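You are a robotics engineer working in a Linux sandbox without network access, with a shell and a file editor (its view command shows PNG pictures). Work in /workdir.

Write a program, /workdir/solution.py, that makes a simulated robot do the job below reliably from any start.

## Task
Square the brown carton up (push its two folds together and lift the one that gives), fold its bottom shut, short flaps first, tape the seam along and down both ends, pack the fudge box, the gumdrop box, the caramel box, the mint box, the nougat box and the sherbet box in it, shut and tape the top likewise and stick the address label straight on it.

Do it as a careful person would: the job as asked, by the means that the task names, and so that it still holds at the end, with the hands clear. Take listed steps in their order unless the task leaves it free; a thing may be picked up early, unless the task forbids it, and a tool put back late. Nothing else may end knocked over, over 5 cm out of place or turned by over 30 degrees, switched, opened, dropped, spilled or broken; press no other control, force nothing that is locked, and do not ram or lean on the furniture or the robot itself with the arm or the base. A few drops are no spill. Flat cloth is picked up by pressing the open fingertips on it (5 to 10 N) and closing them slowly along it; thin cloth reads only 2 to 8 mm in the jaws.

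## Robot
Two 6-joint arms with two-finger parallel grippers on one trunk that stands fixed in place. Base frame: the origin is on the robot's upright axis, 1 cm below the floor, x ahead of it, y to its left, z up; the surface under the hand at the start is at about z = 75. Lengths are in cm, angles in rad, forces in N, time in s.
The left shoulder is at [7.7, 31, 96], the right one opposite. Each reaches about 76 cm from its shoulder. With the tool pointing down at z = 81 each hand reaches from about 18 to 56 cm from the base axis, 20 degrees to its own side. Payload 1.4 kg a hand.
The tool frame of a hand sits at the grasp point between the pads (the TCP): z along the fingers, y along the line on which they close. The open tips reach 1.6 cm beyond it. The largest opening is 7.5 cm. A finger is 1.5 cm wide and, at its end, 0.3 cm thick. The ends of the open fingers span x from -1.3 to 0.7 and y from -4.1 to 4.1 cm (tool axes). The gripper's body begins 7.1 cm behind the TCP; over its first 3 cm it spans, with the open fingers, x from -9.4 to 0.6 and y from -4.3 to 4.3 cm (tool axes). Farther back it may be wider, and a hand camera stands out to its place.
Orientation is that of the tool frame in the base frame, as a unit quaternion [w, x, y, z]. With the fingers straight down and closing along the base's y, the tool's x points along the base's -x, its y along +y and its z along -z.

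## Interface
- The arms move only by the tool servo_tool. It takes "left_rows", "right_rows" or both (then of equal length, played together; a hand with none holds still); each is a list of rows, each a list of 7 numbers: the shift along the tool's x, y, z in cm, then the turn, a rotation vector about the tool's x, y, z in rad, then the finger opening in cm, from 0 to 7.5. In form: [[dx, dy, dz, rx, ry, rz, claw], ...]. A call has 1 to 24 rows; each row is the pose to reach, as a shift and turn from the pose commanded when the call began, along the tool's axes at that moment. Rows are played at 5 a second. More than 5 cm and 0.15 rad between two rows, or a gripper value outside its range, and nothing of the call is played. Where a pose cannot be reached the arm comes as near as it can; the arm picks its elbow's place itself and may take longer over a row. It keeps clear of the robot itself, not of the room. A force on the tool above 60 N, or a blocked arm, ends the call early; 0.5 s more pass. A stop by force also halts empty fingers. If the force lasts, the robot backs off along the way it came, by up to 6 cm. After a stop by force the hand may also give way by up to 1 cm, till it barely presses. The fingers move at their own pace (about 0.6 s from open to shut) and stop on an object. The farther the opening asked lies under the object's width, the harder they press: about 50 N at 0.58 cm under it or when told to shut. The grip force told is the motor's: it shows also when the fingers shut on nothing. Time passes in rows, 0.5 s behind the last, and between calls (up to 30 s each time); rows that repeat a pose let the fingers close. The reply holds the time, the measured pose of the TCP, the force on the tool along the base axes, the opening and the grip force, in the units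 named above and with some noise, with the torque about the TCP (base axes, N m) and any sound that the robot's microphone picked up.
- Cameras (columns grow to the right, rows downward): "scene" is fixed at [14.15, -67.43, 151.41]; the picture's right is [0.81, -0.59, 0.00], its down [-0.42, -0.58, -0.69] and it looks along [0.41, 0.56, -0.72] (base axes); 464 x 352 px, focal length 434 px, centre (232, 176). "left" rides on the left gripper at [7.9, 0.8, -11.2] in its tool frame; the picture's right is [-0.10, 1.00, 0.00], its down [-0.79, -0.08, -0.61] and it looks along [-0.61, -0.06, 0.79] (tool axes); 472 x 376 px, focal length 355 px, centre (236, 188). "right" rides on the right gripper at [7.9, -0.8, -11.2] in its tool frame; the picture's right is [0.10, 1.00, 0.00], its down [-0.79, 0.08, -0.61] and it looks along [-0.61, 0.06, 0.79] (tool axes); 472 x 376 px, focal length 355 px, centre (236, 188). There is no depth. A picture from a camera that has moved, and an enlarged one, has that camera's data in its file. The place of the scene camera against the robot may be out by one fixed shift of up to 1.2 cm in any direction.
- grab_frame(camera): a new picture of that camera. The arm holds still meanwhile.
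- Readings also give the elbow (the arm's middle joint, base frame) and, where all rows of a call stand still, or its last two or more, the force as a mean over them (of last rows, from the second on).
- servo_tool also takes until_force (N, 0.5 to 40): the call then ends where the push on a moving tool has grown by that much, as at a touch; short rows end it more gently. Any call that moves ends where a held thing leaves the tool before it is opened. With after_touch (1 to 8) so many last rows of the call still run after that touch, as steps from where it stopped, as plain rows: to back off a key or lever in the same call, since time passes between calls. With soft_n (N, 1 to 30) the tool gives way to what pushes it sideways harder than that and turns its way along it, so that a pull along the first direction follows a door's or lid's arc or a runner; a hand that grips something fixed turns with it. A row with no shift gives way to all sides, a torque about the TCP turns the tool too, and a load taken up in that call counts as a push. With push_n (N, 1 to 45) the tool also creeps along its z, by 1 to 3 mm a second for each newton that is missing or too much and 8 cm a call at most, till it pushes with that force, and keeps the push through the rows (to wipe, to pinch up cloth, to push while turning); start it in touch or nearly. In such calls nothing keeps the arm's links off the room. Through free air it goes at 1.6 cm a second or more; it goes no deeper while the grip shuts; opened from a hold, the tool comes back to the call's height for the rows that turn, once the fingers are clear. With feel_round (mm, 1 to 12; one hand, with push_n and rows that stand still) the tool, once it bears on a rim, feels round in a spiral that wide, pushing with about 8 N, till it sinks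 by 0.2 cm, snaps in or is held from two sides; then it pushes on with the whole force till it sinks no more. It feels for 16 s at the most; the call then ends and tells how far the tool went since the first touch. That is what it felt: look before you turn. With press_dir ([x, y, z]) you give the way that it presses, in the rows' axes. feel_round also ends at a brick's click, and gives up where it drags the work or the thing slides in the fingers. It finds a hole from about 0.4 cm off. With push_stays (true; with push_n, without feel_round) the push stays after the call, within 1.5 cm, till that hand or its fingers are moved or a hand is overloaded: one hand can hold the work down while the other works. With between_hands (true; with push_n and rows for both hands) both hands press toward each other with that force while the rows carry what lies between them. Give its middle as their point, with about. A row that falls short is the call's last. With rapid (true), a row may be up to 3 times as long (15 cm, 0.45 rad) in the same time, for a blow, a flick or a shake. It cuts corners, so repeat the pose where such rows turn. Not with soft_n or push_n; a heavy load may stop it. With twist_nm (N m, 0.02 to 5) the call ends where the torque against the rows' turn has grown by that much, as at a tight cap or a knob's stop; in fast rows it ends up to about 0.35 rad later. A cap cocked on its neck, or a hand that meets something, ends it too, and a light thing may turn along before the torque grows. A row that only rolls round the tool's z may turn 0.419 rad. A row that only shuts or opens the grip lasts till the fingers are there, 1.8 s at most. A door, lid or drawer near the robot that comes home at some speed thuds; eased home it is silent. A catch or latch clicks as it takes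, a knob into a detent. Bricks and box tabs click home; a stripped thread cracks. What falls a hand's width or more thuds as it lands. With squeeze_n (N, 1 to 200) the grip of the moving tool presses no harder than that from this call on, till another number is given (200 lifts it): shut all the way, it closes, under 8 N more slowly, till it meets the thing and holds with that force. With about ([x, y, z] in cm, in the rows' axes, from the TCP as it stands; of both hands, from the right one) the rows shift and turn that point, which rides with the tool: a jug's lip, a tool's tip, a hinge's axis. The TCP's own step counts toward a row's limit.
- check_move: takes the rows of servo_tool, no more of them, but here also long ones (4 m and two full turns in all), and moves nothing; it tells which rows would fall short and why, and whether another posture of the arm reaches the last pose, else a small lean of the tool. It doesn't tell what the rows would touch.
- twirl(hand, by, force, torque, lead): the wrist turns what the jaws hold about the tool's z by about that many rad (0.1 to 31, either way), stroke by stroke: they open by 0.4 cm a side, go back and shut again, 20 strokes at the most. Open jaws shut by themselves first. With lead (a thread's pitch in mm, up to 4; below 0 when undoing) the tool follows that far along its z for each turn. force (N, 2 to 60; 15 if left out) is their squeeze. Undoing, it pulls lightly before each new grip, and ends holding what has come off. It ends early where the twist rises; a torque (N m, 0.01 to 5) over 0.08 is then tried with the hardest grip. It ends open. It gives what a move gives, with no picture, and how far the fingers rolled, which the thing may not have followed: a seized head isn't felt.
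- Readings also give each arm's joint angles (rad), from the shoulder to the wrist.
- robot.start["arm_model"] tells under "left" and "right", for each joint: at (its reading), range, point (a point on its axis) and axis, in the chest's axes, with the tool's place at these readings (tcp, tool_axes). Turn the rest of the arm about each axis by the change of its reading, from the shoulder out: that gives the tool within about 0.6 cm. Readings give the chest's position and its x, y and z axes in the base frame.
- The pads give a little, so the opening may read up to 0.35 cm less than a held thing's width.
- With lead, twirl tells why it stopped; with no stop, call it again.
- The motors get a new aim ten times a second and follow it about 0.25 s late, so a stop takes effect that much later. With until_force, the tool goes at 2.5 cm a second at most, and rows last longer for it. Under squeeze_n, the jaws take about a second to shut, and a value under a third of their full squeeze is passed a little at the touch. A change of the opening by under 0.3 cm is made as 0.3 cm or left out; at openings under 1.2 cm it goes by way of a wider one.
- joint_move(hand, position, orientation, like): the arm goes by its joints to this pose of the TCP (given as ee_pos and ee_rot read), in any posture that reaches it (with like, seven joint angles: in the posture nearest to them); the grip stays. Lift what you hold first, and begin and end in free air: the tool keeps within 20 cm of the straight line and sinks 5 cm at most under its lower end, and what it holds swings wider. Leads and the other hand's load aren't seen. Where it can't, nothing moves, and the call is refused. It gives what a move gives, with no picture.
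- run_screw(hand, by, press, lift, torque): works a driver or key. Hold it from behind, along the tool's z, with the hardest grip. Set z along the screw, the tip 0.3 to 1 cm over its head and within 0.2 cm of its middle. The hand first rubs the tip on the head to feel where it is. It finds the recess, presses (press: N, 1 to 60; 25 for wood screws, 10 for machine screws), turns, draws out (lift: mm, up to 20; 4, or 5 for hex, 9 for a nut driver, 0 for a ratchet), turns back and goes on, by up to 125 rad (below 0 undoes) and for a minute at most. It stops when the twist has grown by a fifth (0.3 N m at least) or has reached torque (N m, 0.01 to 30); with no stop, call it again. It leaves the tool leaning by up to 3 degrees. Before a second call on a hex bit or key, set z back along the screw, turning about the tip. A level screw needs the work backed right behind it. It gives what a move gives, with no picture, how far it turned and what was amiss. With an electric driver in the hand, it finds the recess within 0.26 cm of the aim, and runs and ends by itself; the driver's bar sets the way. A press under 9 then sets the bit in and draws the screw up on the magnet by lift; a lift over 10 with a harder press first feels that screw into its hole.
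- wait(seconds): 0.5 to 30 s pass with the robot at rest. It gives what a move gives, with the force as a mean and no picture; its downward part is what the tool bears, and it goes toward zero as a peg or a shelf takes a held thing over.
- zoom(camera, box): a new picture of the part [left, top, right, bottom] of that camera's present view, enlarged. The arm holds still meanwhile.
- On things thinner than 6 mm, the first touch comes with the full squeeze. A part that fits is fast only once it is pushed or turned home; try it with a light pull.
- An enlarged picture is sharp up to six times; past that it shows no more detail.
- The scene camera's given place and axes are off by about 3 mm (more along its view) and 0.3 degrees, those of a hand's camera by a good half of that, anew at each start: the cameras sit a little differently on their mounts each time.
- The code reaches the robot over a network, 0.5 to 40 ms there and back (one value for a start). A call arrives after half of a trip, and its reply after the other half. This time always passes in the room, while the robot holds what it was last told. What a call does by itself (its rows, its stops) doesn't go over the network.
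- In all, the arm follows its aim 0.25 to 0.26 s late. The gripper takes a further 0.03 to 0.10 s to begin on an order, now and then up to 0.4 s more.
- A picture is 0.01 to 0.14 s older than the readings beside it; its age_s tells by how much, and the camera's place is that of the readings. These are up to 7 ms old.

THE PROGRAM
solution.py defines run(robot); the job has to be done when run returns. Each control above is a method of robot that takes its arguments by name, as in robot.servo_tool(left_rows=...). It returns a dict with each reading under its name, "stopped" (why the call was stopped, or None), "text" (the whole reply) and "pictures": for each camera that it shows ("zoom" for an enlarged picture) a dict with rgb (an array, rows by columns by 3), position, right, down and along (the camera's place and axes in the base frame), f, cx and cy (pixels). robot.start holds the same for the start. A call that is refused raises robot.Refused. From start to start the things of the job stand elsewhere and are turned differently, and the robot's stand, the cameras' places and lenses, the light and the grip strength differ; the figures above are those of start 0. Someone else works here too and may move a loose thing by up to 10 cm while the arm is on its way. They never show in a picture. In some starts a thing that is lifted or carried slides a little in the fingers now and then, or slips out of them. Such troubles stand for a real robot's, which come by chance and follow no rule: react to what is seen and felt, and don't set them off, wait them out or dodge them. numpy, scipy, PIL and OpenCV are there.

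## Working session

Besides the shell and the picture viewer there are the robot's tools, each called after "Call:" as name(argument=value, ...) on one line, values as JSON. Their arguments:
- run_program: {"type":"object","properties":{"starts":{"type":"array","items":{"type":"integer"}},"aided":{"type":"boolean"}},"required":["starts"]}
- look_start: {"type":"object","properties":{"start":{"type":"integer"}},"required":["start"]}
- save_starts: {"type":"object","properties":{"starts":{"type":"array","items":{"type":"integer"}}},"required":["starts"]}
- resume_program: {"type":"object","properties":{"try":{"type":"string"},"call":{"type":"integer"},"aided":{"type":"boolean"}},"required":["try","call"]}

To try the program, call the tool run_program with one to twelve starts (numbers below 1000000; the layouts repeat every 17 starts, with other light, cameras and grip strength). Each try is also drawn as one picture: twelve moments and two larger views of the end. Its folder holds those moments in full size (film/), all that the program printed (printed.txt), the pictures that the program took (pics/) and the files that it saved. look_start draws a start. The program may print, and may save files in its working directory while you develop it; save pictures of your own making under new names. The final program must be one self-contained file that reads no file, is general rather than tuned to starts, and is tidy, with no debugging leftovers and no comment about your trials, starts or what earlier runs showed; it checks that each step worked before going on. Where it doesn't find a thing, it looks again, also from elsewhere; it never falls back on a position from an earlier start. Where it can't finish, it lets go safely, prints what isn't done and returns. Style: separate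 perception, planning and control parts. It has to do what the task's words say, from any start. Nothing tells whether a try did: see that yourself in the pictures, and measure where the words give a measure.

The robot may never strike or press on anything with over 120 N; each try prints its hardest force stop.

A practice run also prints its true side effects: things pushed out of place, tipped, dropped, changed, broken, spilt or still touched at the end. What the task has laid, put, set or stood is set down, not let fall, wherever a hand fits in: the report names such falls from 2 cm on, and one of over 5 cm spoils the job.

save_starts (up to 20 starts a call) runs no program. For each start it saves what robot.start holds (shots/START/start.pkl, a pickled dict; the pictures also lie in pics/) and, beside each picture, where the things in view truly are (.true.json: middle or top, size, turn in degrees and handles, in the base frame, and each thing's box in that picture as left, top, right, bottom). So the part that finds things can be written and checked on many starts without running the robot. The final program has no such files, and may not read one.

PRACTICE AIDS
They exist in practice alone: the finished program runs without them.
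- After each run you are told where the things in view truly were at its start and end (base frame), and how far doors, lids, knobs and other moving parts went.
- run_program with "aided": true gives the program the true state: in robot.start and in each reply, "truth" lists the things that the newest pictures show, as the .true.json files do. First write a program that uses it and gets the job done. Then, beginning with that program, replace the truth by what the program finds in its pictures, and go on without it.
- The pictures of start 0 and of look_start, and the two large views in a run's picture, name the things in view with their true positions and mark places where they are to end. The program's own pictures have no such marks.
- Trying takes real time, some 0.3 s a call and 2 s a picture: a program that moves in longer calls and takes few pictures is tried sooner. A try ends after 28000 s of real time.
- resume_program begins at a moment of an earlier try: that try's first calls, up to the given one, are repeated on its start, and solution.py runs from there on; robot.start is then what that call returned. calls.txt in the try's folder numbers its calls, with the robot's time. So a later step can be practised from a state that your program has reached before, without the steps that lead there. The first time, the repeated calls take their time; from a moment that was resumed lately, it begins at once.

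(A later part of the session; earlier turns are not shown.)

```bash
cd /workdir && cat src/h_control.py src/i_eyes.py
```

```text
# =============================================================================================
# Control: driving the two arms
# =============================================================================================

class Hands:
    """Moves the tools to true poses; the arm models turn these into what the motors should read."""

    def __init__(self, robot):
        self.robot = robot
        self.reading = dict(robot.start)
        self.ideal = {hand: Arm(hand) for hand in HANDS}
        self.arm = dict(self.ideal)
        self.order = {hand: self.read_pose(hand) for hand in HANDS}
        self.sent = dict(self.order)
        self.sense = dict.fromkeys(HANDS, np.zeros(6))
        self.gap = dict.fromkeys(HANDS, OPEN)
        self.load = dict.fromkeys(HANDS)
        self.pinching = dict.fromkeys(HANDS, False)
        self.holding_down = dict.fromkeys(HANDS, False)
        self.adrift = set()

    def call(self, control, **arguments):
        try:
            reply = getattr(self.robot, control)(**arguments)
        except self.robot.Refused as refusal:
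            raise Trouble(f'{control} was refused: {refusal}') from refusal
        self.reading.update(reply)
        return reply

    def read_pose(self, hand):
        w, x, y, z = self.reading[f'{hand}_ee_rot']
        return pose(self.reading[f'{hand}_ee_pos'], Rotation.from_quat([x, y, z, w]).as_matrix())

    def joints(self, hand):
        return self.ideal[hand].solve(self.read_pose(hand))[0]

    def ordered_joints(self, hand):
        return self.ideal[hand].solve(self.order[hand])[0]

    def tool(self, hand):
        return self.arm[hand].tool(self.joints(hand))

    def fingertip(self, hand):
        return apply(self.tool(hand), FINGERTIP)

    def opening(self, hand):
        return self.reading[f'{hand}_finger_gap']

    def holds(self, hand):
        """Whether the fingers, told once more to shut, still meet something thick."""
        self.play({hand: [self.order[hand]] * 8})
        return self.opening(hand) > 1

    def busy(self, hand):
        return self.pinching[hand] or self.holding_down[hand]

    def balls(self, hand):
        """They cover the arm as it is and as it is aimed, since the robot keeps the aims of its arms apart."""
        middles, radii = self.arm[hand].balls(np.array([self.joints(hand), self.ordered_joints(hand)]), self.opening(hand), self.load[hand])
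        return np.vstack(middles), np.tile(radii, 2)

    def pressing(self, hand, tool, force):
        return self.arm[hand].exerting(tool, (force, FINGERTIP))

    def wait(self, seconds):
        self.call('wait', seconds=seconds)

    def move(self, step=3., turn=0.13, **goals):
        """Straight through the poses given for each hand, by at most `step` and `turn` a row."""
        corners = {hand: [self.order[hand]] for hand in goals}
        for hand, tools in goals.items():
            joints, margins = self.arm[hand].solve(np.reshape(tools, (-1, 4, 4)))
            if margins.min() < -0.15:
                raise Trouble(f'a pose is out of the {hand} arm\'s reach')
            corners[hand] += list(self.ideal[hand].tool(np.clip(joints, *JOINT_RANGE)))
        self.play(in_steps(corners, step, turn))

    def lower(self, hand, tool, heights):
        """Down by way of these heights over the pose, making up for what the hand strays; gives how high it stays."""
        trim = np.zeros(3)
        for goal in shift(z=heights) @ tool:
            self.move(**{hand: pose(trim) @ goal}, step=1.2)
            miss = place_of(goal - self.tool(hand))
            trim = np.clip(trim + miss, -1.5, 1.5)
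        return -miss[2]

    def insist(self, **goals):
        """A move of open fingers. The robot stops it if card that was between both pads comes free; it then goes on."""
        try:
            self.move(**goals)
        except Trouble as trouble:
            if 'left the tool' not in str(trouble):
                raise
            self.move(**goals)

    def play(self, paths, **options):
        aims = {}
        for hand, path in paths.items():
            aims[hand], self.sense[hand] = self.ideal[hand].leading(np.array([self.order[hand], *path]), self.sense[hand])
            aims[hand][0] = self.sent[hand]
        aims = in_steps(aims, 4.95, 0.148)
        count = len(next(iter(aims.values())))
        for batch in np.array_split(np.arange(count), -(-count // 24)):
            self.send({hand: [poses[index] for index in batch] for hand, poses in aims.items()}, **options)
        self.order.update({hand: path[-1] for hand, path in paths.items()})

    def send(self, aims, gaps=None, **options):
        reply = self.call('servo_tool', **options, **{f'{hand}_rows': self.rows(hand, aims[hand], gaps) for hand in aims})
        self.adrift.update(hand for hand in HANDS if reply['stopped'] or f'{hand} hand out of reach' in reply['text'])
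        self.sent.update({hand: aims[hand][-1] for hand in aims})
        if reply['stopped']:
            for hand in aims:
                self.count_from(hand, self.read_pose(hand))
            raise Trouble(f'a move was cut short ({reply["stopped"]})')

    def count_from(self, hand, order):
        self.order[hand], self.sent[hand], self.sense[hand] = order, order, np.zeros(6)

    def aim_anew(self, hand, order):
        """After a stop or a shortfall, the pose from which the robot counts its rows is not known. This sets it."""
        x, y, z, w = Rotation.from_matrix(order[:3, :3]).as_quat().tolist()
        self.count_from(hand, self.read_pose(hand))
        with contextlib.suppress(Trouble):
            if not self.call('joint_move', hand=hand, position=place_of(order).tolist(), orientation=[w, x, y, z])['stopped']:
                self.count_from(hand, order)
                self.adrift.remove(hand)

    def rows(self, hand, aims, gaps):
        start = self.sent[hand]
        return [[*apply(inverse(start), place_of(aim)).round(4).tolist(), *turn_between(start, aim).round(6).tolist(), float(gap)]
                for aim, gap in zip(aims, gaps or itertools.repeat(self.gap[hand]))]

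    def grip(self, squeeze=200, **gaps):
        gaps = {hand: gap for hand, gap in gaps.items() if gap != self.gap[hand]}
        if gaps:
            self.gap.update(gaps)
            self.play({hand: [self.order[hand]] for hand in gaps}, squeeze_n=squeeze)

    def grip_gently(self, hand, width):
        """Take hold of thin card of about this width; gives whether the fingers met it.

        The jaws close by steps of 0.3 cm, and a whole step into the card would crush it. So single steps are taken
        from ever narrower openings till one ends in a light squeeze, which is then kept up.
        """
        start = min(OPEN - 0.4, width + 0.8)
        while start > width - 0.6:
            self.gap[hand] = start
            self.send({hand: [self.sent[hand]] * 2}, gaps=[start + 0.4, start])
            start = min(start, self.opening(hand) + 0.02)
            self.grip(**{hand: self.opening(hand) - 0.21})
            force = self.reading[f'{hand}_finger_force']
            if force > GENTLE + 0.3:
                self.grip(GENTLE, **{hand: 0})
                return True
            start -= np.clip((GENTLE + 1 - force) / 38, 0.03, 0.1)
        return False

    def pinch(self, hand):
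        self.pinching[hand] = True
        self.grip(**{hand: 0})

    def unpinch(self, hand, clear):
        self.grip(**{hand: PINCH_GAP})
        self.pinching[hand] = False
        self.move(**{hand: clear}, step=2)

    def draw_back(self, hand, distance, way=None):
        """Along the fingers or the given way, as far as the arm can."""
        tool = self.tool(hand)
        tools = pose(np.outer(np.linspace(0, distance, 9), -tool[:3, 2] if way is None else unit(way))) @ tool
        self.move(**{hand: tools[max(0, np.cumprod(self.arm[hand].solve(tools)[1] > -0.02).sum() - 1)]}, step=2)

    def travel(self, hand, goal, room, step=4.5):
        """To a tool pose or a posture, round whatever is in the room."""
        arm = self.arm[hand]
        if goal.ndim == 2:
            goal, margin = arm.solve(goal)
            if margin < -0.03:
                raise Trouble(f'a goal is out of the {hand} arm\'s reach')
        if hand in self.adrift:
            self.aim_anew(hand, self.read_pose(hand))
        start, goal = np.clip([self.ordered_joints(hand), goal], *JOINT_RANGE)
        if np.abs(goal - start).max() < 0.003:
            return
        room = replace(room, balls=self.balls(OTHER[hand]))
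        poses = self.ideal[hand].tool(plan_route(arm, start, goal, room, self.opening(hand), self.load[hand]))
        path = [poses[0]]
        for before, after in zip(poses, poses[1:]):
            if norm(place_of(after) - place_of(path[-1])) > step or norm(turn_between(path[-1], after)) > 0.032 * step:
                path.append(before)
        self.play({hand: path[1:] + [poses[-1]]})
        miss = norm(place_of(poses[-1] - self.read_pose(hand)))
        if miss > 2.5 and self.load[hand] is None:
            self.adrift.add(hand)
        if hand in self.adrift:
            if miss > 4:
                raise Trouble(f'the {hand} arm fell short of its goal')
            self.aim_anew(hand, poses[-1])


# =============================================================================================
# Control: taking pictures, and keeping track of the things
# =============================================================================================

class Eyes:
    """Points the cameras, and enters what they find in the workplace."""

    def __init__(self, hands, place):
        self.hands, self.place = hands, place
        self.calibration = Calibration()
        self.overview = None

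    def shoot(self, camera, box=None):
        hands = self.hands
        if box is None:
            picture = hands.call('grab_frame', camera=camera)['pictures'][camera]
        else:
            picture = hands.call('zoom', camera=camera, box=[int(side) for side in box])['pictures']['zoom']
        return Shot(camera, picture, {hand: hands.joints(hand) for hand in HANDS},
                    {hand: hands.opening(hand) for hand in HANDS}, dict(hands.load))

    def view(self, camera, box=None):
        return self.calibration.view(self.shoot(camera, box))

    def close_up(self, point, size):
        """The scene camera's view of about so many cm round a point."""
        whole = self.overview
        half = whole.size / 2 * min(1., whole.focal * size / norm(point - place_of(whole.frame)) / whole.size[1])
        middle = np.clip(whole.project(point), half, whole.size - half)
        return self.view('scene', [*(middle - half), *(middle + half)])

    def tour(self, hand, targets, distances, room):
        hands, shots = self.hands, []
        room = replace(room, balls=hands.balls(OTHER[hand]))
        for joints in spread_out([viewpoints(hand, hands.arm[hand], target, distances, room) for target in targets],
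                                 hands.joints(hand)):
            with contextlib.suppress(Trouble):
                hands.travel(hand, joints, room)
                shots.append(self.shoot(hand))
        return shots

    def glance(self, hand, target, distances, unlike=(), steepness=35, side=None):
        """Views of the target from a handy posture: one, or none if there is no way.

        If it can, the camera keeps away from the views `unlike`, and on the given `side` of the target.
        """
        hands, room = self.hands, room_of(self.place)
        if hands.busy(hand) or hands.load[hand] is not None:
            return []
        arm, (middles, radii) = hands.arm[hand], hands.balls(OTHER[hand])
        room = replace(room, balls=(middles, radii - 3.5 * hands.busy(OTHER[hand])))
        joints = viewpoints(hand, arm, target, distances, room, steepness)
        if not len(joints):
            return []
        cost = norm((joints - hands.joints(hand)) * [1.5, 1, 1, 1, 1, 0.7])
        sights = unit(place_of(arm.tool(joints) @ hand_camera(hand)) - target)
        if side is not None:
            cost += 8 * norm(sights - unit(side))
        for view in unlike:
            cost += 6 * ramp(norm(sights - unit(place_of(view.frame) - target)), 0.6, 0)
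        middles, radii = arm.balls(joints, 0)
        scene_line = np.linspace(target, place_of(self.overview.frame), 20)
        cost += 3 * ramp((cdist(middles.reshape(-1, 3), scene_line).min(1).reshape(-1, len(radii)) - radii).min(1), 16, 0)
        for index in np.argsort(cost)[:3]:
            with contextlib.suppress(Trouble):
                hands.travel(hand, joints[index], room)
                return [self.view(hand)]
        return []

    def survey(self):
        """Calibrate the arms and cameras on the flat carton, then find everything else."""
        hands, place, calibration = self.hands, self.place, self.calibration
        for hand in HANDS:
            hands.travel(hand, REST[hand], Room(84))
        hands.grip(left=0, right=0)
        carton = self.find_carton_roughly()
        room = Room(carton.table + 7, (Block(shift(carton.x + 54, 0, 100), vec(30, 100, 60)),))
        width, height = self.overview.size
        shots = [self.shoot('scene', [left * width, top * height, (left + 0.6) * width, (top + 0.6) * height])
                 for left, top in zip(*grid([0, 0.4], [0, 0.4]))]
        sides = []
        for hand in HANDS:
            side = SIDE[hand]
            corners = [(17, 10), (17, -10), (-17, 10), (-17, -10), (17, 10), (17, -10), (-10, 0), (10, 0), (0, 0)]
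            shots += self.tour(hand, [carton.point(side * along, across, 0) for along, across in corners], (25, 45), room)
            beside = [(-7, 34), (12, 34), (20, 18)]
            sides += self.tour(hand, [carton.place + [ahead, -side * out, 0] for ahead, out in beside], (33, 48), room)
            hands.travel(hand, REST[hand], room)
        place.carton, miss = calibration.fit(shots, carton)
        if miss > 0.25:
            raise Trouble('the cameras do not agree on where the carton lies')
        hands.arm = {hand: calibration.arm(hand) for hand in HANDS}
        views = [calibration.view(shot) for shot in shots + sides]
        for ahead, out in ((0, 30), (20, 25), (-10, 40), (10, 50)):
            missing = self.find_things(views)
            for hand in {'left' if name in BOXES else 'right' for name in missing}:
                targets = [carton.place + [ahead + step, -SIDE[hand] * out, 0] for step in (-8, 8)]
                views += [calibration.view(shot) for shot in self.tour(hand, targets, (30, 55), room)]
            if not missing:
                return self.find_furniture(views)
        raise Trouble('not found: ' + ', '.join(missing))

    def find_carton_roughly(self):
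        self.overview = self.view('scene')
        carton = find_flat_carton(self.overview, 75)
        for hand, side in itertools.product(HANDS, (-10, 10, -25)):
            if not carton:
                for shot in self.tour(hand, [vec(42, side, 75)], (48, 62), Room(88)):
                    carton = find_flat_carton(self.calibration.view(shot), 75)
                self.hands.travel(hand, REST[hand], Room(88))
        if not carton:
            raise Trouble('not found: the carton')
        return carton

    def find_things(self, views):
        """Look for what is not found yet; gives the names of what is still missing."""
        place, (x, y, table) = self.place, self.place.carton.place
        place.gun = place.gun or find_gun(Gun(x - 13, y - 40, table, 0), 21, views)
        place.label = place.label or find_label(Label(x + 20, y - 28, table, 0), 18, views)
        for name in sorted(set(BOXES) - set(place.boxes), key=PLAINEST_FIRST.index):
            box = find_box(name, Box(x + 5, y + 25, table, 0), 36, views, place.things())
            if box:
                place.boxes[name] = box
        found = {'tape gun': place.gun, 'label': place.label, **dict.fromkeys(BOXES), **place.boxes}
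        return [name for name, thing in found.items() if not thing]

    def find_furniture(self, views):
        place, middle = self.place, self.place.carton.place
        place.edges = [find_edge(middle + 10 * X, 90, np.arange(30, 80, 0.7), 50, views),
                       find_edge(middle + 10 * X, -90, np.arange(40, 80, 0.7), 50, views),
                       find_edge(middle, 180, np.arange(13, 30, 0.7), 90, views)]
        front = find_edge(middle + 6 * Y, 180, -np.arange(16, 45, 0.7), 40, views)
        place.board = Board(front.x, front.y, front.table, front.yaw + 180)

    def look_at_carton(self, hands=HANDS, or_else=(), **spread):
        """Fit the carton anew; `spread` tells by how much its place and angles may differ from the belief.

        If the belief does not fit, the states `or_else` are tried as well.
        """
        belief, views = self.place.carton, []
        middle = belief.faces().reshape(-1, 3).mean(0)
        for wider in (1, 2, 4):
            for hand in hands:
                views += self.glance(hand, middle, np.add((34, 50), 2 * wider), views)
            sightings = [sight_carton(view) for view in views[-4:] + [self.close_up(middle, 44 + 6 * wider)]]
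            for expected in (belief, *or_else):
                carton = fit_carton(expected, carton_spread(expected, spread, wider), sightings)
                if carton:
                    self.place.carton = carton
                    return carton
        raise Trouble('the carton is not as it should be')

    def look_for(self, thing, find, hands, height):
        """Find a thing again from two sides, and farther afield if it is not where it was."""
        middle, views = thing.faces().reshape(-1, 3).mean(0), []
        for reach, distances in ((4, (18, 30)), (13, (28, 45)), (26, (38, 58))):
            for hand in hands:
                views += self.glance(hand, middle, np.add(distances, height), views, steepness=30)
            found = find(reach, [view.beside(self.place.carton) for view in views + [self.close_up(middle, 20 + height + 2 * reach)]])
            if found:
                return found
        raise Trouble(f'the {type(thing).__name__.lower()} is not to be seen')

    def look_at_box(self, name):
        place, box = self.place, self.place.boxes[name]
        place.boxes[name] = self.look_for(box, lambda reach, views: find_box(name, box, reach, views, place.things(box)),
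                                          HANDS if box.y < 5 else ('left', 'left'), 0)
        return place.boxes[name]

    def check_boxes(self):
        """Look over the boxes on the table, and find again those that do not show where they were."""
        boxes = self.place.boxes
        middle = np.mean([box.place for box in boxes.values()], 0)
        views = self.glance('left', middle, (38, 55), steepness=55) + [self.close_up(middle, 55)]
        for name, box in list(boxes.items()):
            seen = [agreement(box, Sighting(view, like_box(view, name, box.place))) for view in views]
            matches = [match for match, visible in seen if visible > 0.5]
            if matches and max(matches) < 0.6:
                self.look_at_box(name)

    def look_at_gun(self):
        gun = self.place.gun
        self.place.gun = self.look_for(gun, lambda reach, views: find_gun(gun, reach, views), ('right', 'right'), 10)
        return self.place.gun

    def look_at_label(self):
        label = self.place.label
        self.place.label = self.look_for(label, lambda reach, views: find_label(label, reach, views), ('right', 'right'), 5)
        return self.place.label

    def look_at_laid_label(self, expected):
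        middle, views = place_of(expected.face), [self.view('right')] if self.hands.pinching['right'] else []
        for _ in range(2):
            views += self.glance('left', middle, (19, 34), views, steepness=25)
            label = find_laid_label(expected, views + [self.close_up(middle, 26)])
            if label:
                return label
        raise Trouble('the label is not on the carton')

    def look_at_rolled_carton(self, standing):
        """Its outline is much the same on its side as bottom up, so the tape has to tell which it is."""
        carton = self.look_at_carton(or_else=[standing], x=3, y=3, yaw=6)
        top = carton.point(0, 0, standing.top)
        views = [*(view for hand in HANDS for view in self.glance(hand, top, (25, 45))), self.close_up(top, 36)]
        if carton.lying == stands_bottom_up(carton, views):
            self.place.carton = carton.rolled()
            self.look_at_carton()

    def look_at_tape(self):
        """Whether tape shows wherever the seam's line can be seen. As glare can hide it, a gap is looked at from more sides."""
        carton = self.place.carton
        views = [self.close_up(carton.point(0, 0, carton.top - 3), 36)]
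        for rise in (0.7, 1.2, 0.5):
            for hand in HANDS:
                end = SIDE[hand]
                views += self.glance(hand, carton.point(8 * end, 0, carton.top), (25, 42), views[1:], 15, carton.way(end, 0, rise))
            depths = tape_depths(carton, views)
            print('   tape', np.round(depths * 100))
            if not (depths < 0.08).any():
                return True
        return False

    def still_there(self, hand, thing, likeness):
        """Whether the hand's camera, as far as it can tell, shows the thing in its place."""
        view = self.view(hand)
        match, visible = agreement(thing, Sighting(view, likeness(view)))
        return match > 0.6 or visible < 0.2
```

```bash
cd /workdir && cat src/c_things.py src/d_vision.py src/e_find.py
```

```text
# =============================================================================================
# Models of the things
# =============================================================================================

CARD = 0.3          # thickness of the carton's card
FLAPS = 'NRFL'      # near, right, far and left, as the robot sees them; N and F are the long ones


def sprung_back(angle):
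    """Where a flap comes to rest after it has been held at the angle for some seconds."""
    return 0.64 * (angle - 9 * np.sign(angle))


def rectangle(length, width):
    return CORNERS[FACES[-1]] * [length / 2, width / 2, 0]


@dataclass(frozen=True)
class Thing:
    """Something on the table. While it is being looked for, its fields may be arrays of guesses."""
    x: float
    y: float
    table: float
    yaw: float
    scale: float = 1.

    frame = property(lambda self: shift(self.x, self.y, self.table) @ rot_z(self.yaw))
    place = property(lambda self: vec(self.x, self.y, self.table))

    def point(self, along, across, up):
        return self.place + (self.frame[..., :3, :3] @ vec(along, across, up)[..., None])[..., 0]

    def way(self, along, across, up):
        return self.point(along, across, up) - self.place

    def moved_to(self, frame):
        return replace(self, x=frame[0, 3], y=frame[1, 3], yaw=bearing(frame[:3, 0]))

    def is_near(self, other, distance, angle):
        return norm(self.place - other.place) < distance and abs(self.yaw - other.yaw) < angle

    def patch(self, along, across, step=3.):
        """Points just over the table that cover a rectangle, given by its limits in this thing's frame."""
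        spans = [np.linspace(*limits, int(np.ptp(limits) / step) + 2) for limits in (along, across)]
        return apply(self.frame, vec(*grid(*spans), 1.5))


@dataclass(frozen=True)
class Carton(Thing):
    """The carton. Its frame is on the table under its middle, x along its length to the right.

    The flap angles are those of the end that is worked on, from 0 (open) to 90 (shut). That end is
    on top, or faces the robot while the carton is lying.
    """
    corner: float = 2.          # angle between the walls: 0 flat, 90 square
    N: float = 0.
    R: float = 0.
    F: float = 0.
    L: float = 0.
    lying: bool = True
    other_end_shut: bool = False
    contents: tuple = ()        # boxes, in the carton's frame

    length = property(lambda self: 24.0 * self.scale)       # inside measures
    width = property(lambda self: 17.0 * self.scale)
    wall = property(lambda self: 10.1 * self.scale)
    flap = property(lambda self: self.width / 2)
    rim = property(lambda self: self.wall + (CARD / 2 if self.other_end_shut else self.flap))
    top = property(lambda self: self.rim + CARD / 2)        # of the shut long flaps
    end = property(lambda self: self.length / 2 + CARD)     # x of the right wall's outside

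    def span(self, name):
        return self.length if name in 'NF' else self.width

    def holds(self, box):
        return (np.abs(apply(inverse(self.frame), box.place))[:2] < (self.length / 2, self.width / 2)).all()

    def opened_to(self, corner):
        """The lying carton after its walls have swung up, the lowest one staying in place."""
        moved = self.frame @ shift(self.width / 2 * (cos(corner) - cos(self.corner)))
        return replace(self.moved_to(moved), corner=corner)

    def rolled(self):
        """The carton with a taped bottom: on its side if it stood bottom up, and the other way round."""
        return replace(self, lying=not self.lying, other_end_shut=not self.lying, **dict.fromkeys(FLAPS, 90. * self.lying))

    def hinge(self, name):
        """Frame in the middle of a flap's crease: x along it, y inward, z along the open flap."""
        tube = self.frame
        if self.lying:
            whole = self.rim + self.flap
            tube = tube @ shift(0, whole / 2, CARD + self.width / 2 * sin(self.corner)) @ rot_x(90)
        if name in 'FL':
            tube = tube @ rot_z(180)
        if name in 'NF':
            middle = shift(-self.width / 2 * cos(self.corner), -self.width / 2 * sin(self.corner), self.rim)
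        else:
            middle = shift(self.length / 2, 0, self.rim - CARD) @ rot_z(self.corner)
        return tube @ middle @ shift(y=-CARD / 2)

    def flap_frame(self, name, angle=None):
        return self.hinge(name) @ rot_x(-np.asarray(getattr(self, name) if angle is None else angle))

    def panels(self):
        """Frame, half width and half height of the four walls and then of the four flaps."""
        heights = [self.rim if name in 'NF' else self.rim - 1.5 * CARD for name in FLAPS]
        walls = [(self.hinge(name) @ shift(z=-height / 2), self.span(name) / 2, height / 2)
                 for name, height in zip(FLAPS, heights)]
        return walls + [(self.flap_frame(name) @ shift(z=self.flap / 2), self.span(name) / 2 - CARD, self.flap / 2)
                        for name in FLAPS]

    def faces(self):
        outsides = [apply(frame, vec(wide, CARD / 2, high)[..., None, :] * CORNERS[FACES[2]])
                    for frame, wide, high in self.panels()]
        if self.other_end_shut and not self.lying:
            outsides.append(apply(self.frame, rectangle(self.length, self.width)))
        return np.stack(np.broadcast_arrays(*outsides), -3)

    def blocks(self, without=''):
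        card = [Block(frame, vec(wide, CARD / 2, high))
                for name, (frame, wide, high) in zip('....' + FLAPS, self.panels()) if name not in without]
        return card + [Block(self.frame @ box.middle, box.size / 2) for box in self.contents]

    def sweep(self, name):
        """Blocks that cover the way of a flap as it is shut."""
        return [replace(self, **{name: angle}).blocks()[4 + FLAPS.index(name)] for angle in range(15, 91, 15)]


@dataclass(frozen=True)
class Box(Thing):
    """A box of sweets, with x along its longer side on the table."""
    shape: tuple = (7.5, 5., 3.)

    size = property(lambda self: np.multiply.outer(self.scale, self.shape))
    middle = property(lambda self: self.frame @ shift(z=self.size[..., 2] / 2))

    def blocks(self):
        return [Block(self.middle, self.size / 2)]

    def width_in(self, tool):
        """The opening at which both pads meet the box, which is wider if they are askew."""
        square = abs(tool[:3, 1] @ self.middle[:3, 1])
        return (self.size[1] + 1.5 * np.sqrt(max(0, 1 - square ** 2))) / square

    def faces(self):
        return self.blocks()[0].faces()


RED = -7
# In the order of packing: the usual size, the hue of the box and that of the band on it.
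BOXES = {'fudge': ((8.0, 5.2, 3.4), 55, -55), 'gumdrop': ((7.8, 5.0, 2.8), RED, -88),
         'caramel': ((7.5, 5.0, 3.25), -51, -127), 'mint': ((7.05, 4.55, 2.2), -128, RED),
         'nougat': ((8.0, 4.45, 2.8), 128, RED), 'sherbet': ((7.25, 4.8, 3.0), -85, -85)}
PLAINEST_FIRST = ('fudge', 'nougat', 'sherbet', 'caramel', 'mint', 'gumdrop')   # whose hue is on no other box


@dataclass(frozen=True)
class Gun(Thing):
    """The tape gun on its side. Its own frame is at the handle's end, in the middle of the tape's width."""
    HALF_WIDTH = 2.9
    ROLLER, ROLLER_RADIUS = np.array([29.45, -3.3, 0]), 1.25
    ROLL = np.array([19.2, 2.5, 0])
    WEIGHT, WEIGHT_AT = 4.3, np.array([18.5, 1, 0])
    BALLS = np.array([[1, 0, 0, 1.7], [4, 0, 0, 1.7], [7, 0, 0, 1.7], [21.6, 2.5, 0, 3.4], [16.8, 2.5, 0, 3.4],
                      [19.2, 4.9, 0, 3.4], [19.2, 0, 0, 3.4], [25, -1.5, 0, 3], [28.6, -2, 0, 2.7]])

    own_frame = property(lambda self: self.frame @ shift(z=self.HALF_WIDTH))

    def blocks(self):
        return [Block(self.own_frame @ shift(6.2, 0, -0.7), vec(6.2, 1.1, 1.9)),
                Block(self.own_frame @ shift(19.2, 2.3), vec(5.3, 5.5, 2.9)),
                Block(self.own_frame @ shift(27.5, -1.5), vec(3.2, 3.1, 2.9))]

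    def faces(self):
        """The red parts: the handle and the hub of the roll."""
        hub = self.own_frame[..., None, :, :] @ pose(self.ROLL + 2.5 * UP) @ rot_z(np.arange(0, 180, 30))
        return np.concatenate([self.blocks()[0].faces(), apply(hub, rectangle(7.4, 2))], -3)


@dataclass(frozen=True)
class Label(Thing):
    """The label, with x along it away from the end that overhangs its feeder. That end may be bent up."""
    height: float = 7.5
    bent: float = 0.
    LENGTH, WIDTH = 11.4, 7.6

    face = property(lambda self: self.frame @ shift(z=self.height))

    def blocks(self):
        """The feeder, and the label on it."""
        return [Block(self.frame @ shift(2.6, 0, self.height / 2), vec(5.9, 6, self.height / 2)),
                Block(self.face, vec(self.LENGTH / 2, self.WIDTH / 2, 0.5))]

    def faces(self):
        halves = self.face @ shift(self.LENGTH / 4), self.face @ rot_y(self.bent) @ shift(-self.LENGTH / 4)
        return apply(np.stack(np.broadcast_arrays(*halves), -3), rectangle(self.LENGTH / 2, self.WIDTH))


@dataclass(frozen=True)
class Board(Thing):
    """The leaning board with the instructions. Its frame is on its front edge, x away from the robot."""

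    def blocks(self):
        return [Block(self.frame @ rot_y(28) @ shift(10, 0, 15), vec(10, 26, 15)),
                Block(self.frame @ shift(30, 0, 40), vec(10, 90, 40))]


@dataclass
class Workplace:
    """Where everything was last seen. The table's edges have their x pointing off it."""
    carton: Carton = None
    gun: Gun = None
    label: Label = None
    board: Board = None
    boxes: dict = field(default_factory=dict)
    edges: list = field(default_factory=list)

    table = property(lambda self: self.carton.table)

    def things(self, *without):
        things = [self.carton, self.gun, self.label, self.board, *self.boxes.values()]
        return [thing for thing in things if thing and not any(thing is other for other in without)]

    def inside_edges(self, points):
        return np.min([(edge.place - points) @ edge.way(1, 0, 0) for edge in self.edges], 0)


def distance_to(things, points):
    return np.min([np.full(points.shape[:-1], 99.)]
                  + [block.distance(points) for thing in things for block in thing.blocks()], 0)


# =============================================================================================
# Perception: fitting models to pictures
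# =============================================================================================

CARTON_TINT = np.array([0.20, -0.33])


def ramp(value, low, high):
    return np.clip((value - low) / (high - low), 0, 1)


class View:
    """A picture, its camera's pose, and where the robot may be in the way.

    A tint is (log red/green, log blue/green): shading hardly changes it.
    """

    def __init__(self, picture, frame):
        self.frame, self.focal = frame, picture['f']
        self.centre = np.array([picture['cx'], picture['cy']]) - 0.5
        self.level = np.log(cv2.GaussianBlur(picture['rgb'].astype(np.float32), (0, 0), 0.8) + 4)
        self.light = self.level.max(-1)
        self.tint = self.level[..., ::2] - self.level[..., 1:2]
        self.size = np.array(self.light.shape[::-1])
        self.hidden = np.zeros(self.light.shape, bool)
        self.may_be_carton = ~self.hidden
        self.grey, self.brown, self.table_light = np.zeros(2), CARTON_TINT, np.median(self.light)

    def rays(self, pixels):
        """Unit directions in the camera's frame."""
        slope = (pixels - self.centre) / self.focal
        return unit(vec(slope[..., 0], slope[..., 1], 1))

    def pixels(self, seen):
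        """Pixels of points given in the camera's frame."""
        return seen[..., :2] / np.maximum(seen[..., 2:], 0.1) * self.focal + self.centre

    def project(self, points):
        return self.pixels(apply(inverse(self.frame), points))

    def on_level(self, pixels, height):
        rays = self.rays(pixels) @ self.frame[:3, :3].T
        return place_of(self.frame) + rays * (height - self.frame[2, 3]) / np.minimum(rays[..., 2:], -1e-3)

    def shows(self, pixels):
        return ((pixels >= 0) & (pixels <= self.size - 1)).all(-1)

    def sample(self, image, pixels):
        index = np.clip(np.rint(pixels), 0, self.size - 1).astype(int)
        return image[index[..., 1], index[..., 0]]

    def lattice(self, step=1):
        return np.dstack(np.meshgrid(np.arange(0, self.size[0], step), np.arange(0, self.size[1], step)))

    def hide(self, middles, radii):
        mask = self.hidden.astype(np.uint8)
        for seen, radius in zip(apply(inverse(self.frame), middles), radii):
            if seen[2] > 2 * radius:
                size = self.focal * radius * norm(seen) / seen[2] ** 2
                cv2.circle(mask, np.rint(self.pixels(seen)).astype(int).tolist(), int(size), 1, -1)
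        self.hidden = mask > 0

    def beside(self, carton):
        """Make the view ready for a search for other things, which a carton that is not flat may hide."""
        seen = apply(inverse(self.frame), carton.faces())
        mask = beyond_outline(seen, self.rays(self.lattice()).reshape(-1, 3)) < 1 / norm(seen).mean()
        self.may_be_carton = mask.reshape(self.hidden.shape)
        self.hidden = self.hidden | (self.may_be_carton & (carton.corner > 8))
        return self


def beyond_outline(faces, rays):
    """By what angle each ray misses the outline of the faces (negative within it), in a camera's frame."""
    sides = unit(np.cross(faces, np.roll(faces, -1, -2)))
    sides *= -np.sign((sides * faces.mean(-2, keepdims=True)).sum(-1, keepdims=True))
    misses = sides.astype(np.float32).reshape(-1, 3) @ rays.astype(np.float32).T
    return misses.reshape(*sides.shape[:-1], -1).max(-2).min(-2)


def covered(faces, points):
    """Which points lie behind one of the rectangular faces, in a camera's frame."""
    origin = faces[..., 0, :]
    first, second = faces[..., 1, :] - origin, faces[..., 3, :] - origin
    axes = np.stack([np.cross(first, second), first / norm(first)[..., None] ** 2,
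                     second / norm(second)[..., None] ** 2]).astype(np.float32)
    offsets = (axes * origin).sum(-1, keepdims=True).astype(np.float32)
    along = axes @ np.swapaxes(points, -1, -2).astype(np.float32)
    part = offsets[0] / (along[0] + 1e-9)
    within = (np.abs(part * along[1:] - offsets[1:] - 0.5) < 0.5).all(0)
    return (within & (part > 0) & (part < 1 - 0.6 / norm(points)[..., None, :])).any(-2)


class Sighting:
    """What one view says about one thing.

    `likeness` gives for each pixel how much it looks like the thing: from -1, over 0 where the
    picture cannot tell, to 1.
    """

    def __init__(self, view, likeness):
        self.view = view
        self.likeness = np.where(view.hidden, np.maximum(likeness, 0), likeness).astype(np.float32)

    def attend(self, points, slack):
        """Prepare to score guesses that lie within `slack` of the points."""
        view = self.view
        self.density = view.focal / norm(points.mean(0) - place_of(view.frame))
        pixels = view.project(points)
< truncated lines 341-407 >
...8]
        steps = dice.standard_t(2, size=(crowd, len(names))) * (dice.random((crowd, len(names))) < 0.5)
        first, second, third = guesses[dice.choice(best, (3, crowd))]
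        fresh = first + 0.5 * (second - third) * dice.random((crowd, 1)) + 0.6 * reach * sigma * steps
        sweep = np.where(axis, np.linspace(start - 3 * sigma, start + 3 * sigma, 17), guesses[best[0]])
        fresh = np.vstack([np.clip(fresh, start - 3 * sigma, start + 3 * sigma), sweep])
        guesses, values = np.vstack([guesses[best], fresh]), np.r_[values[best], scores(fresh)]
    return varied(thing, names, guesses[values.argmax()]), values.max()


def refine(thing, spread, sightings):
    """Lay the outline of a nearly placed thing onto its contours."""
    names, sigma = list(spread), np.array(list(spread.values()), float)
    start = np.array([getattr(thing, name) for name in names], float)
    contours = [(inverse(sighting.view.frame), sighting.contour((thing.faces(), 1.))) for sighting in sightings]

    def misses(steps):
        faces = varied(thing, names, start + sigma * steps).faces()
        seen = [apply(camera, faces) for camera, _ in contours]
        return np.concatenate([beyond_outline(faces, rays) * norm(faces).mean() / 0.15
                               for faces, (_, rays) in zip(seen, contours)])

    return varied(thing, names, start + sigma * robust_fit(misses, len(names)))


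def robust_fit(misses, count, scales=(2, 1, 1, 1)):
    """Gauss-Newton steps for values of unit spread; misses far beyond the present scale count little."""
    values = np.zeros(count)
    for scale in scales:
        miss = misses(values)
        slopes = np.stack([misses(values + 0.01 * step) - miss for step in np.eye(count)], -1) / 0.01
        weighted = slopes.T * 0.2 / (scale ** 2 + miss ** 2)
        values = values - np.linalg.solve(weighted @ slopes + np.eye(count), weighted @ miss + values)
    return values


def agreement(thing, sighting):
    """The share of the thing's visible outline that looks like it, and the share of it that is visible."""
    view, corners = sighting.view, thing.faces().reshape(-1, 3)
    pixels = np.clip(view.project(corners), -view.size, 2 * view.size)
    spots = np.stack(grid(*np.linspace(pixels.min(0), pixels.max(0), 40).T), -1)
    spots = spots[beyond_outline(apply(inverse(view.frame), thing.faces()), view.rays(spots)) < 0]
    likeness = view.sample(sighting.likeness, spots) * view.shows(spots)
    return (likeness > 0).sum() / max(1, (likeness != 0).sum()), (likeness != 0).sum() / max(1, len(spots))


def misfit(thing, sighting):
    """Beside the outline, how many pixels contradict it (unlike the thing inside, or like it outside), and how many tell."""
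    view, likeness = sighting.view, sighting.likeness[::3, ::3]
    seen = apply(inverse(view.frame), thing.faces())
    inside = beyond_outline(seen, view.rays(view.lattice(3)).reshape(-1, 3)).reshape(likeness.shape) < 0
    inside = cv2.morphologyEx(inside.astype(np.uint8), cv2.MORPH_CLOSE, np.ones((5, 5)))
    depth = np.subtract(*(cv2.distanceTransform(mask, cv2.DIST_L2, 3) for mask in (inside, 1 - inside)))
    likeness = likeness * (np.abs(np.abs(depth) * 3 * np.percentile(norm(seen), 20) / view.focal - 1.4) < 0.7)
    return (likeness * np.sign(depth) < -0.5).sum(), (np.abs(likeness) > 0.5).sum()


# =============================================================================================
# Perception: finding the things
# =============================================================================================

def like_tint(view, tint, tolerance, palest=0.5, deepest=2.):
    """Likeness to a colour whose tint may be off sideways by the tolerance, and paler or deeper."""
    depth = view.tint @ (tint / (tint @ tint))
    off = np.abs(view.tint @ (unit(tint)[::-1] * [1, -1]))
    return 2 * np.minimum.reduce([ramp(depth, palest - 0.25, palest + 0.25), ramp(depth, deepest + 0.3, deepest - 0.3),
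                                  ramp(off, 1.5 * tolerance, 0.5 * tolerance)]) - 1


def sight_carton(view):
    """Dark pixels, as in the carton's inside or on the robot, have no tint to go by, and a deep brown may be tape."""
    likeness = np.maximum(like_tint(view, view.brown, 0.13), np.minimum(like_tint(view, view.brown, 0.3, 1.5, 4), 0))
    return Sighting(view, likeness * ramp(view.light, 3.6, 4.1))


def patches(mask, least):
    """Pixel lists of the mask's connected patches, largest first."""
    count, labels, stats, _ = cv2.connectedComponentsWithStats(mask.astype(np.uint8))
    order = 1 + np.argsort(-stats[1:, cv2.CC_STAT_AREA])
    return [np.argwhere(labels == label)[:, ::-1] for label in order[:8] if stats[label, cv2.CC_STAT_AREA] >= least]


def find_flat_carton(view, table):
    """The brown patch at table height, in front of the robot, that is most like the flat carton."""
    sighting, fits = sight_carton(view), []
    for patch in patches(cv2.erode(sighting.likeness, np.ones((5, 5))) > 0.5, 300)[:4]:
        x, y, _ = np.median(view.on_level(patch, table), 0)
        if 15 < x < 70 and abs(y) < 45:
            fits.append(search(Carton(x, y, table, -90), dict(x=4, y=6, yaw=15), [sighting], rounds=8))
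    if fits:
        carton = refine(max(fits, key=lambda fit: fit[1])[0], dict(x=2, y=2, yaw=3, table=1), [sighting])
        match, visible = agreement(carton, sighting)
        if match > 0.9 and visible > 0.5:
            return carton
    return None


def carton_spread(expected, given, wider):
    """By how much each measure may be off. Once a fit has failed, every flap is in doubt."""
    spread = dict(x=1.5, y=1.5, yaw=4, corner=0.05 if expected.other_end_shut else 3.5)
    if not expected.lying:
        spread.update({name: 2 * wider for name in FLAPS if wider > 1 or (name in 'NF' and getattr(expected, name) < 15)})
    return {name: sigma * wider for name, sigma in {**spread, **given}.items()}


def fit_carton(expected, spread, sightings):
    """The carton that fits the sightings best, or None if they contradict even that one's outline."""
    carton, _ = search(expected, spread, sightings, rounds=6 + 2 * len(spread))
    carton = refine(carton, {name: min(sigma, 0.5 if name in ('x', 'y') else 2) for name, sigma in spread.items()}, sightings)
    match, visible = np.transpose([agreement(carton, sighting) for sighting in sightings])
    against, telling = np.sum([misfit(carton, sighting) for sighting in sightings], 0)
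    if visible.sum() < 0.3 or match @ visible < 0.75 * visible.sum() or against > 0.09 * telling:
        return None
    return replace(carton, N=min(carton.N, 90), F=min(carton.F, 90))


def like_hue(view, hue, least=0.3, tolerance=22):
    """From 0 to 1. Before the carton an orange has to be deep, as its brown is a pale orange."""
    off = np.abs(wrap(np.degrees(np.arctan2(view.tint[..., 1], view.tint[..., 0])) - hue))
    near_brown = view.may_be_carton & (like_tint(view, view.brown, 0.11, deepest=1.6) > 0)
    return ramp(off, tolerance + 7, tolerance - 7) * ramp(norm(view.tint), 0.4 * least, 1.6 * least) * ~near_brown


def best_contrast(guesses, views, images, inside, outside):
    """The guess for which the images, over all views, are highest at `inside` against `outside`."""
    points = apply(guesses.frame, np.vstack([inside, outside])).astype(np.float32)
    total, count = np.zeros((2, len(points)))
    for view, image in zip(views, images):
        pixels = view.project(points)
        values = np.where(view.shows(pixels), view.sample(np.where(view.hidden, np.nan, image), pixels), np.nan)
        steps = np.clip(values[:, :len(inside)] - values[:, len(inside):], -1, 1)
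        total, count = total + np.nansum(steps, 1), count + np.isfinite(steps).sum(1)
    contrast = total / (count + 0.25 * len(inside) * np.sqrt(len(views)))
    return guesses.moved_to(guesses.frame[contrast.argmax()]), contrast.max()


def best_views(thing, views, most=5):
    """The views that show the thing whole and largest."""
    corners = thing.faces().reshape(-1, 3)

    def worth(view):
        pixels = view.project(corners)
        share = (view.shows(pixels) & ~view.sample(view.hidden, pixels)).mean()
        return (share - 0.55) * min(10., view.focal / norm(place_of(view.frame) - thing.place))

    return [view for view in sorted(views, key=worth)[::-1][:most] if worth(view) > 0]


def fit_seed(seed, spread, views, likeness):
    """Fit a roughly found thing; gives it and its score, or None if the pictures do not bear it out."""
    sightings = [Sighting(view, likeness(view)) for view in best_views(seed, views)]
    if not sightings:
        return None, 0
    thing, score = search(seed, spread, sightings)
    thing = refine(thing, {name: 3 if name == 'yaw' else sigma / 3 for name, sigma in spread.items()}, sightings)
    if np.median([agreement(thing, sighting)[0] for sighting in sightings]) < 0.7:
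        return None, 0
    return thing, score


def around(thing, reach, step, yaws):
    """Guesses within reach of a thing."""
    offsets = np.arange(-reach, reach + 0.1, step)
    x, y, yaw = grid(thing.x + offsets, thing.y + offsets, thing.yaw + np.asarray(yaws))
    return replace(thing, x=x, y=y, yaw=yaw)


def ring(radius, height, count=8):
    angles = np.arange(count) * 360 / count
    return vec(radius * cos(angles), radius * sin(angles), height)


def like_box(view, name, place):
    """Likeness to the box's two colours or, less so, to its white; the print on it is filled in."""
    _, hue, band_hue = BOXES[name]
    table_light = np.percentile(view.sample(view.light, view.project(place + ring(7.5, 0, 24))), 60)
    white = ramp(view.light - table_light, 0.03, 0.13) * (norm(view.tint) < 0.25)
    likeness = np.maximum.reduce([like_hue(view, hue), like_hue(view, band_hue), 0.7 * white])
    size = int(0.5 * view.focal / norm(place_of(view.frame) - place)) * 2 + 1
    return 2 * cv2.morphologyEx(likeness, cv2.MORPH_CLOSE, cv2.getStructuringElement(cv2.MORPH_ELLIPSE, (size, size))) - 1


def find_box(name, expected, reach, views, others):
    """The named box within reach of where it is expected, but not on one of the other things.

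    Only a wide search reckons that it may lie on another face.
    """
    size, hue, _ = BOXES[name]
    guesses = around(expected, reach, 1, [0])
    free = np.all([block.distance(guesses.place + UP) > 1.2 for thing in others for block in thing.blocks()], 0)
    if not free.any():
        return None
    guesses = replace(guesses, x=guesses.x[free], y=guesses.y[free], yaw=expected.yaw)
    seed, contrast = best_contrast(guesses, views, [like_hue(view, hue) for view in views],
                                   np.vstack([ring(1.3, 2), ring(2.6, 1.5)]), ring(6.5, 2, 16))
    if contrast < 0.1:
        return None
    best, best_score = None, 0
    for shape in np.take(size, [(0, 1, 2), (0, 2, 1), (1, 2, 0)]) if reach > 10 else [expected.shape]:
        box, score = fit_seed(replace(seed, scale=1., shape=tuple(shape)), dict(x=1.2, y=1.2, yaw=50, scale=0.05), views,
                              lambda view: like_box(view, name, seed.place))
        if score > 1.35 * best_score:
            best, best_score = box, score
    return best


def like_gun(view):
    return 2 * like_hue(view, RED, 0.25, 29) - 1


def find_gun(expected, reach, views):
    along = np.arange(1, 12, 1.5)
    inside = np.vstack([vec(along, 0, 3.5), Gun.ROLL + ring(2.5, 5.4)])
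    outside = np.vstack([vec(along, 4 * (-1) ** np.arange(8), 3.5), Gun.ROLL + ring(5, 5.4)])
    seed, contrast = best_contrast(around(expected, reach, 1.5, range(-60, 61, 8)), views,
                                   [like_gun(view) / 2 for view in views], inside, outside)
    if contrast < 0.35:
        return None
    return fit_seed(seed, dict(x=1, y=1.5, yaw=5), views, like_gun)[0]


def like_paper(view, label):
    light = cv2.morphologyEx(view.level.min(-1), cv2.MORPH_CLOSE, np.ones((5, 5)))
    spots = view.project(label.point(*grid(np.arange(-5, 6), np.arange(-3, 4), label.height)))
    white = np.percentile(view.sample(light, spots), 85)
    return 2 * ramp(light, white - 0.3, white - 0.05) * ramp(norm(view.tint), 0.35, 0.2) - 1


def find_label(expected, reach, views):
    """The white label against the dark top of its feeder."""
    along, across = grid([-2, 0.3, 2.6, 4.8], [-1, 1])
    inside = np.vstack([vec(along, 3 * across, expected.height), vec(4.8, [-2.5, 0, 2.5], expected.height),
                        vec(-4.8, [-3, 3], expected.height)])
    outside = np.vstack([vec(along, 4.8 * across, expected.height), vec(7, [-2.5, 0, 2.5, -4.8, 4.8], expected.height)])
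    seed, contrast = best_contrast(around(expected, reach, 1.2, range(-60, 61, 10)), views,
                                   [view.light for view in views], inside, outside)
    if contrast < 0.4:
        return None
    return fit_seed(seed, dict(x=1, y=1, yaw=6, height=0.2), views, lambda view: like_paper(view, seed))[0]


def find_laid_label(expected, views):
    return fit_seed(expected, dict(x=1.2, y=1.2, yaw=6, bent=0.1 + expected.bent / 3), views,
                    lambda view: like_paper(view, expected))[0]


def tape_depths(carton, views):
    """How much deeper the brown is on the seam's line than beside it: up the right end, along the top, down the left.

    Glare can wash it out, so the clearest view counts. It is NaN where no view shows it.
    """
    downs = np.array([3.5, 2.5, 1.5])
    points = np.vstack([vec(carton.end, 0, carton.top - downs), vec(np.linspace(10.5, -10.5, 8), 0, carton.top),
                        vec(-carton.end, 0, carton.top - downs[::-1])])
    normals = np.repeat([X, UP, -X], (3, 8, 3), 0) @ carton.frame[:3, :3].T
    points = apply(carton.frame, points[:, None] + vec(0, [-1, -0.6, 0.6, 1, -6, -5, 5, 6], 0))
    depths = np.full(len(points), np.nan)
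    for view in views:
        pixels = view.project(points)
        depth = view.sample(view.tint, pixels) @ unit(view.brown)
        shown = (view.shows(pixels) & ~view.sample(view.hidden, pixels) & (depth > 0.15)).all(1)
        shown &= (unit(place_of(view.frame) - points[:, 0]) * normals).sum(1) > 0.4
        depths = np.fmax(depths, np.where(shown, depth[:, :4].mean(1) - depth[:, 4:].mean(1), np.nan))
    return depths


def stands_bottom_up(carton, views):
    """Whether the tape is on top."""
    return (tape_depths(replace(carton, lying=False, other_end_shut=False), views)[3:-3] > 0.15).sum() > 4


def find_edge(start, yaw, distances, length, views):
    """A straight line on the table where it gets darker, going outward from `start` in the direction `yaw`."""
    distance, turn = grid(distances, range(-16, 17, 2))
    guesses = Thing(start[0] + distance * cos(yaw), start[1] + distance * sin(yaw), start[2], yaw + turn)
    along = np.linspace(-length / 2, length / 2, 24)
    return best_contrast(guesses, views, [4 * view.level[..., 1] for view in views],
                         vec(-0.8, along, 0), vec(0.8, along, 0))[0]
```

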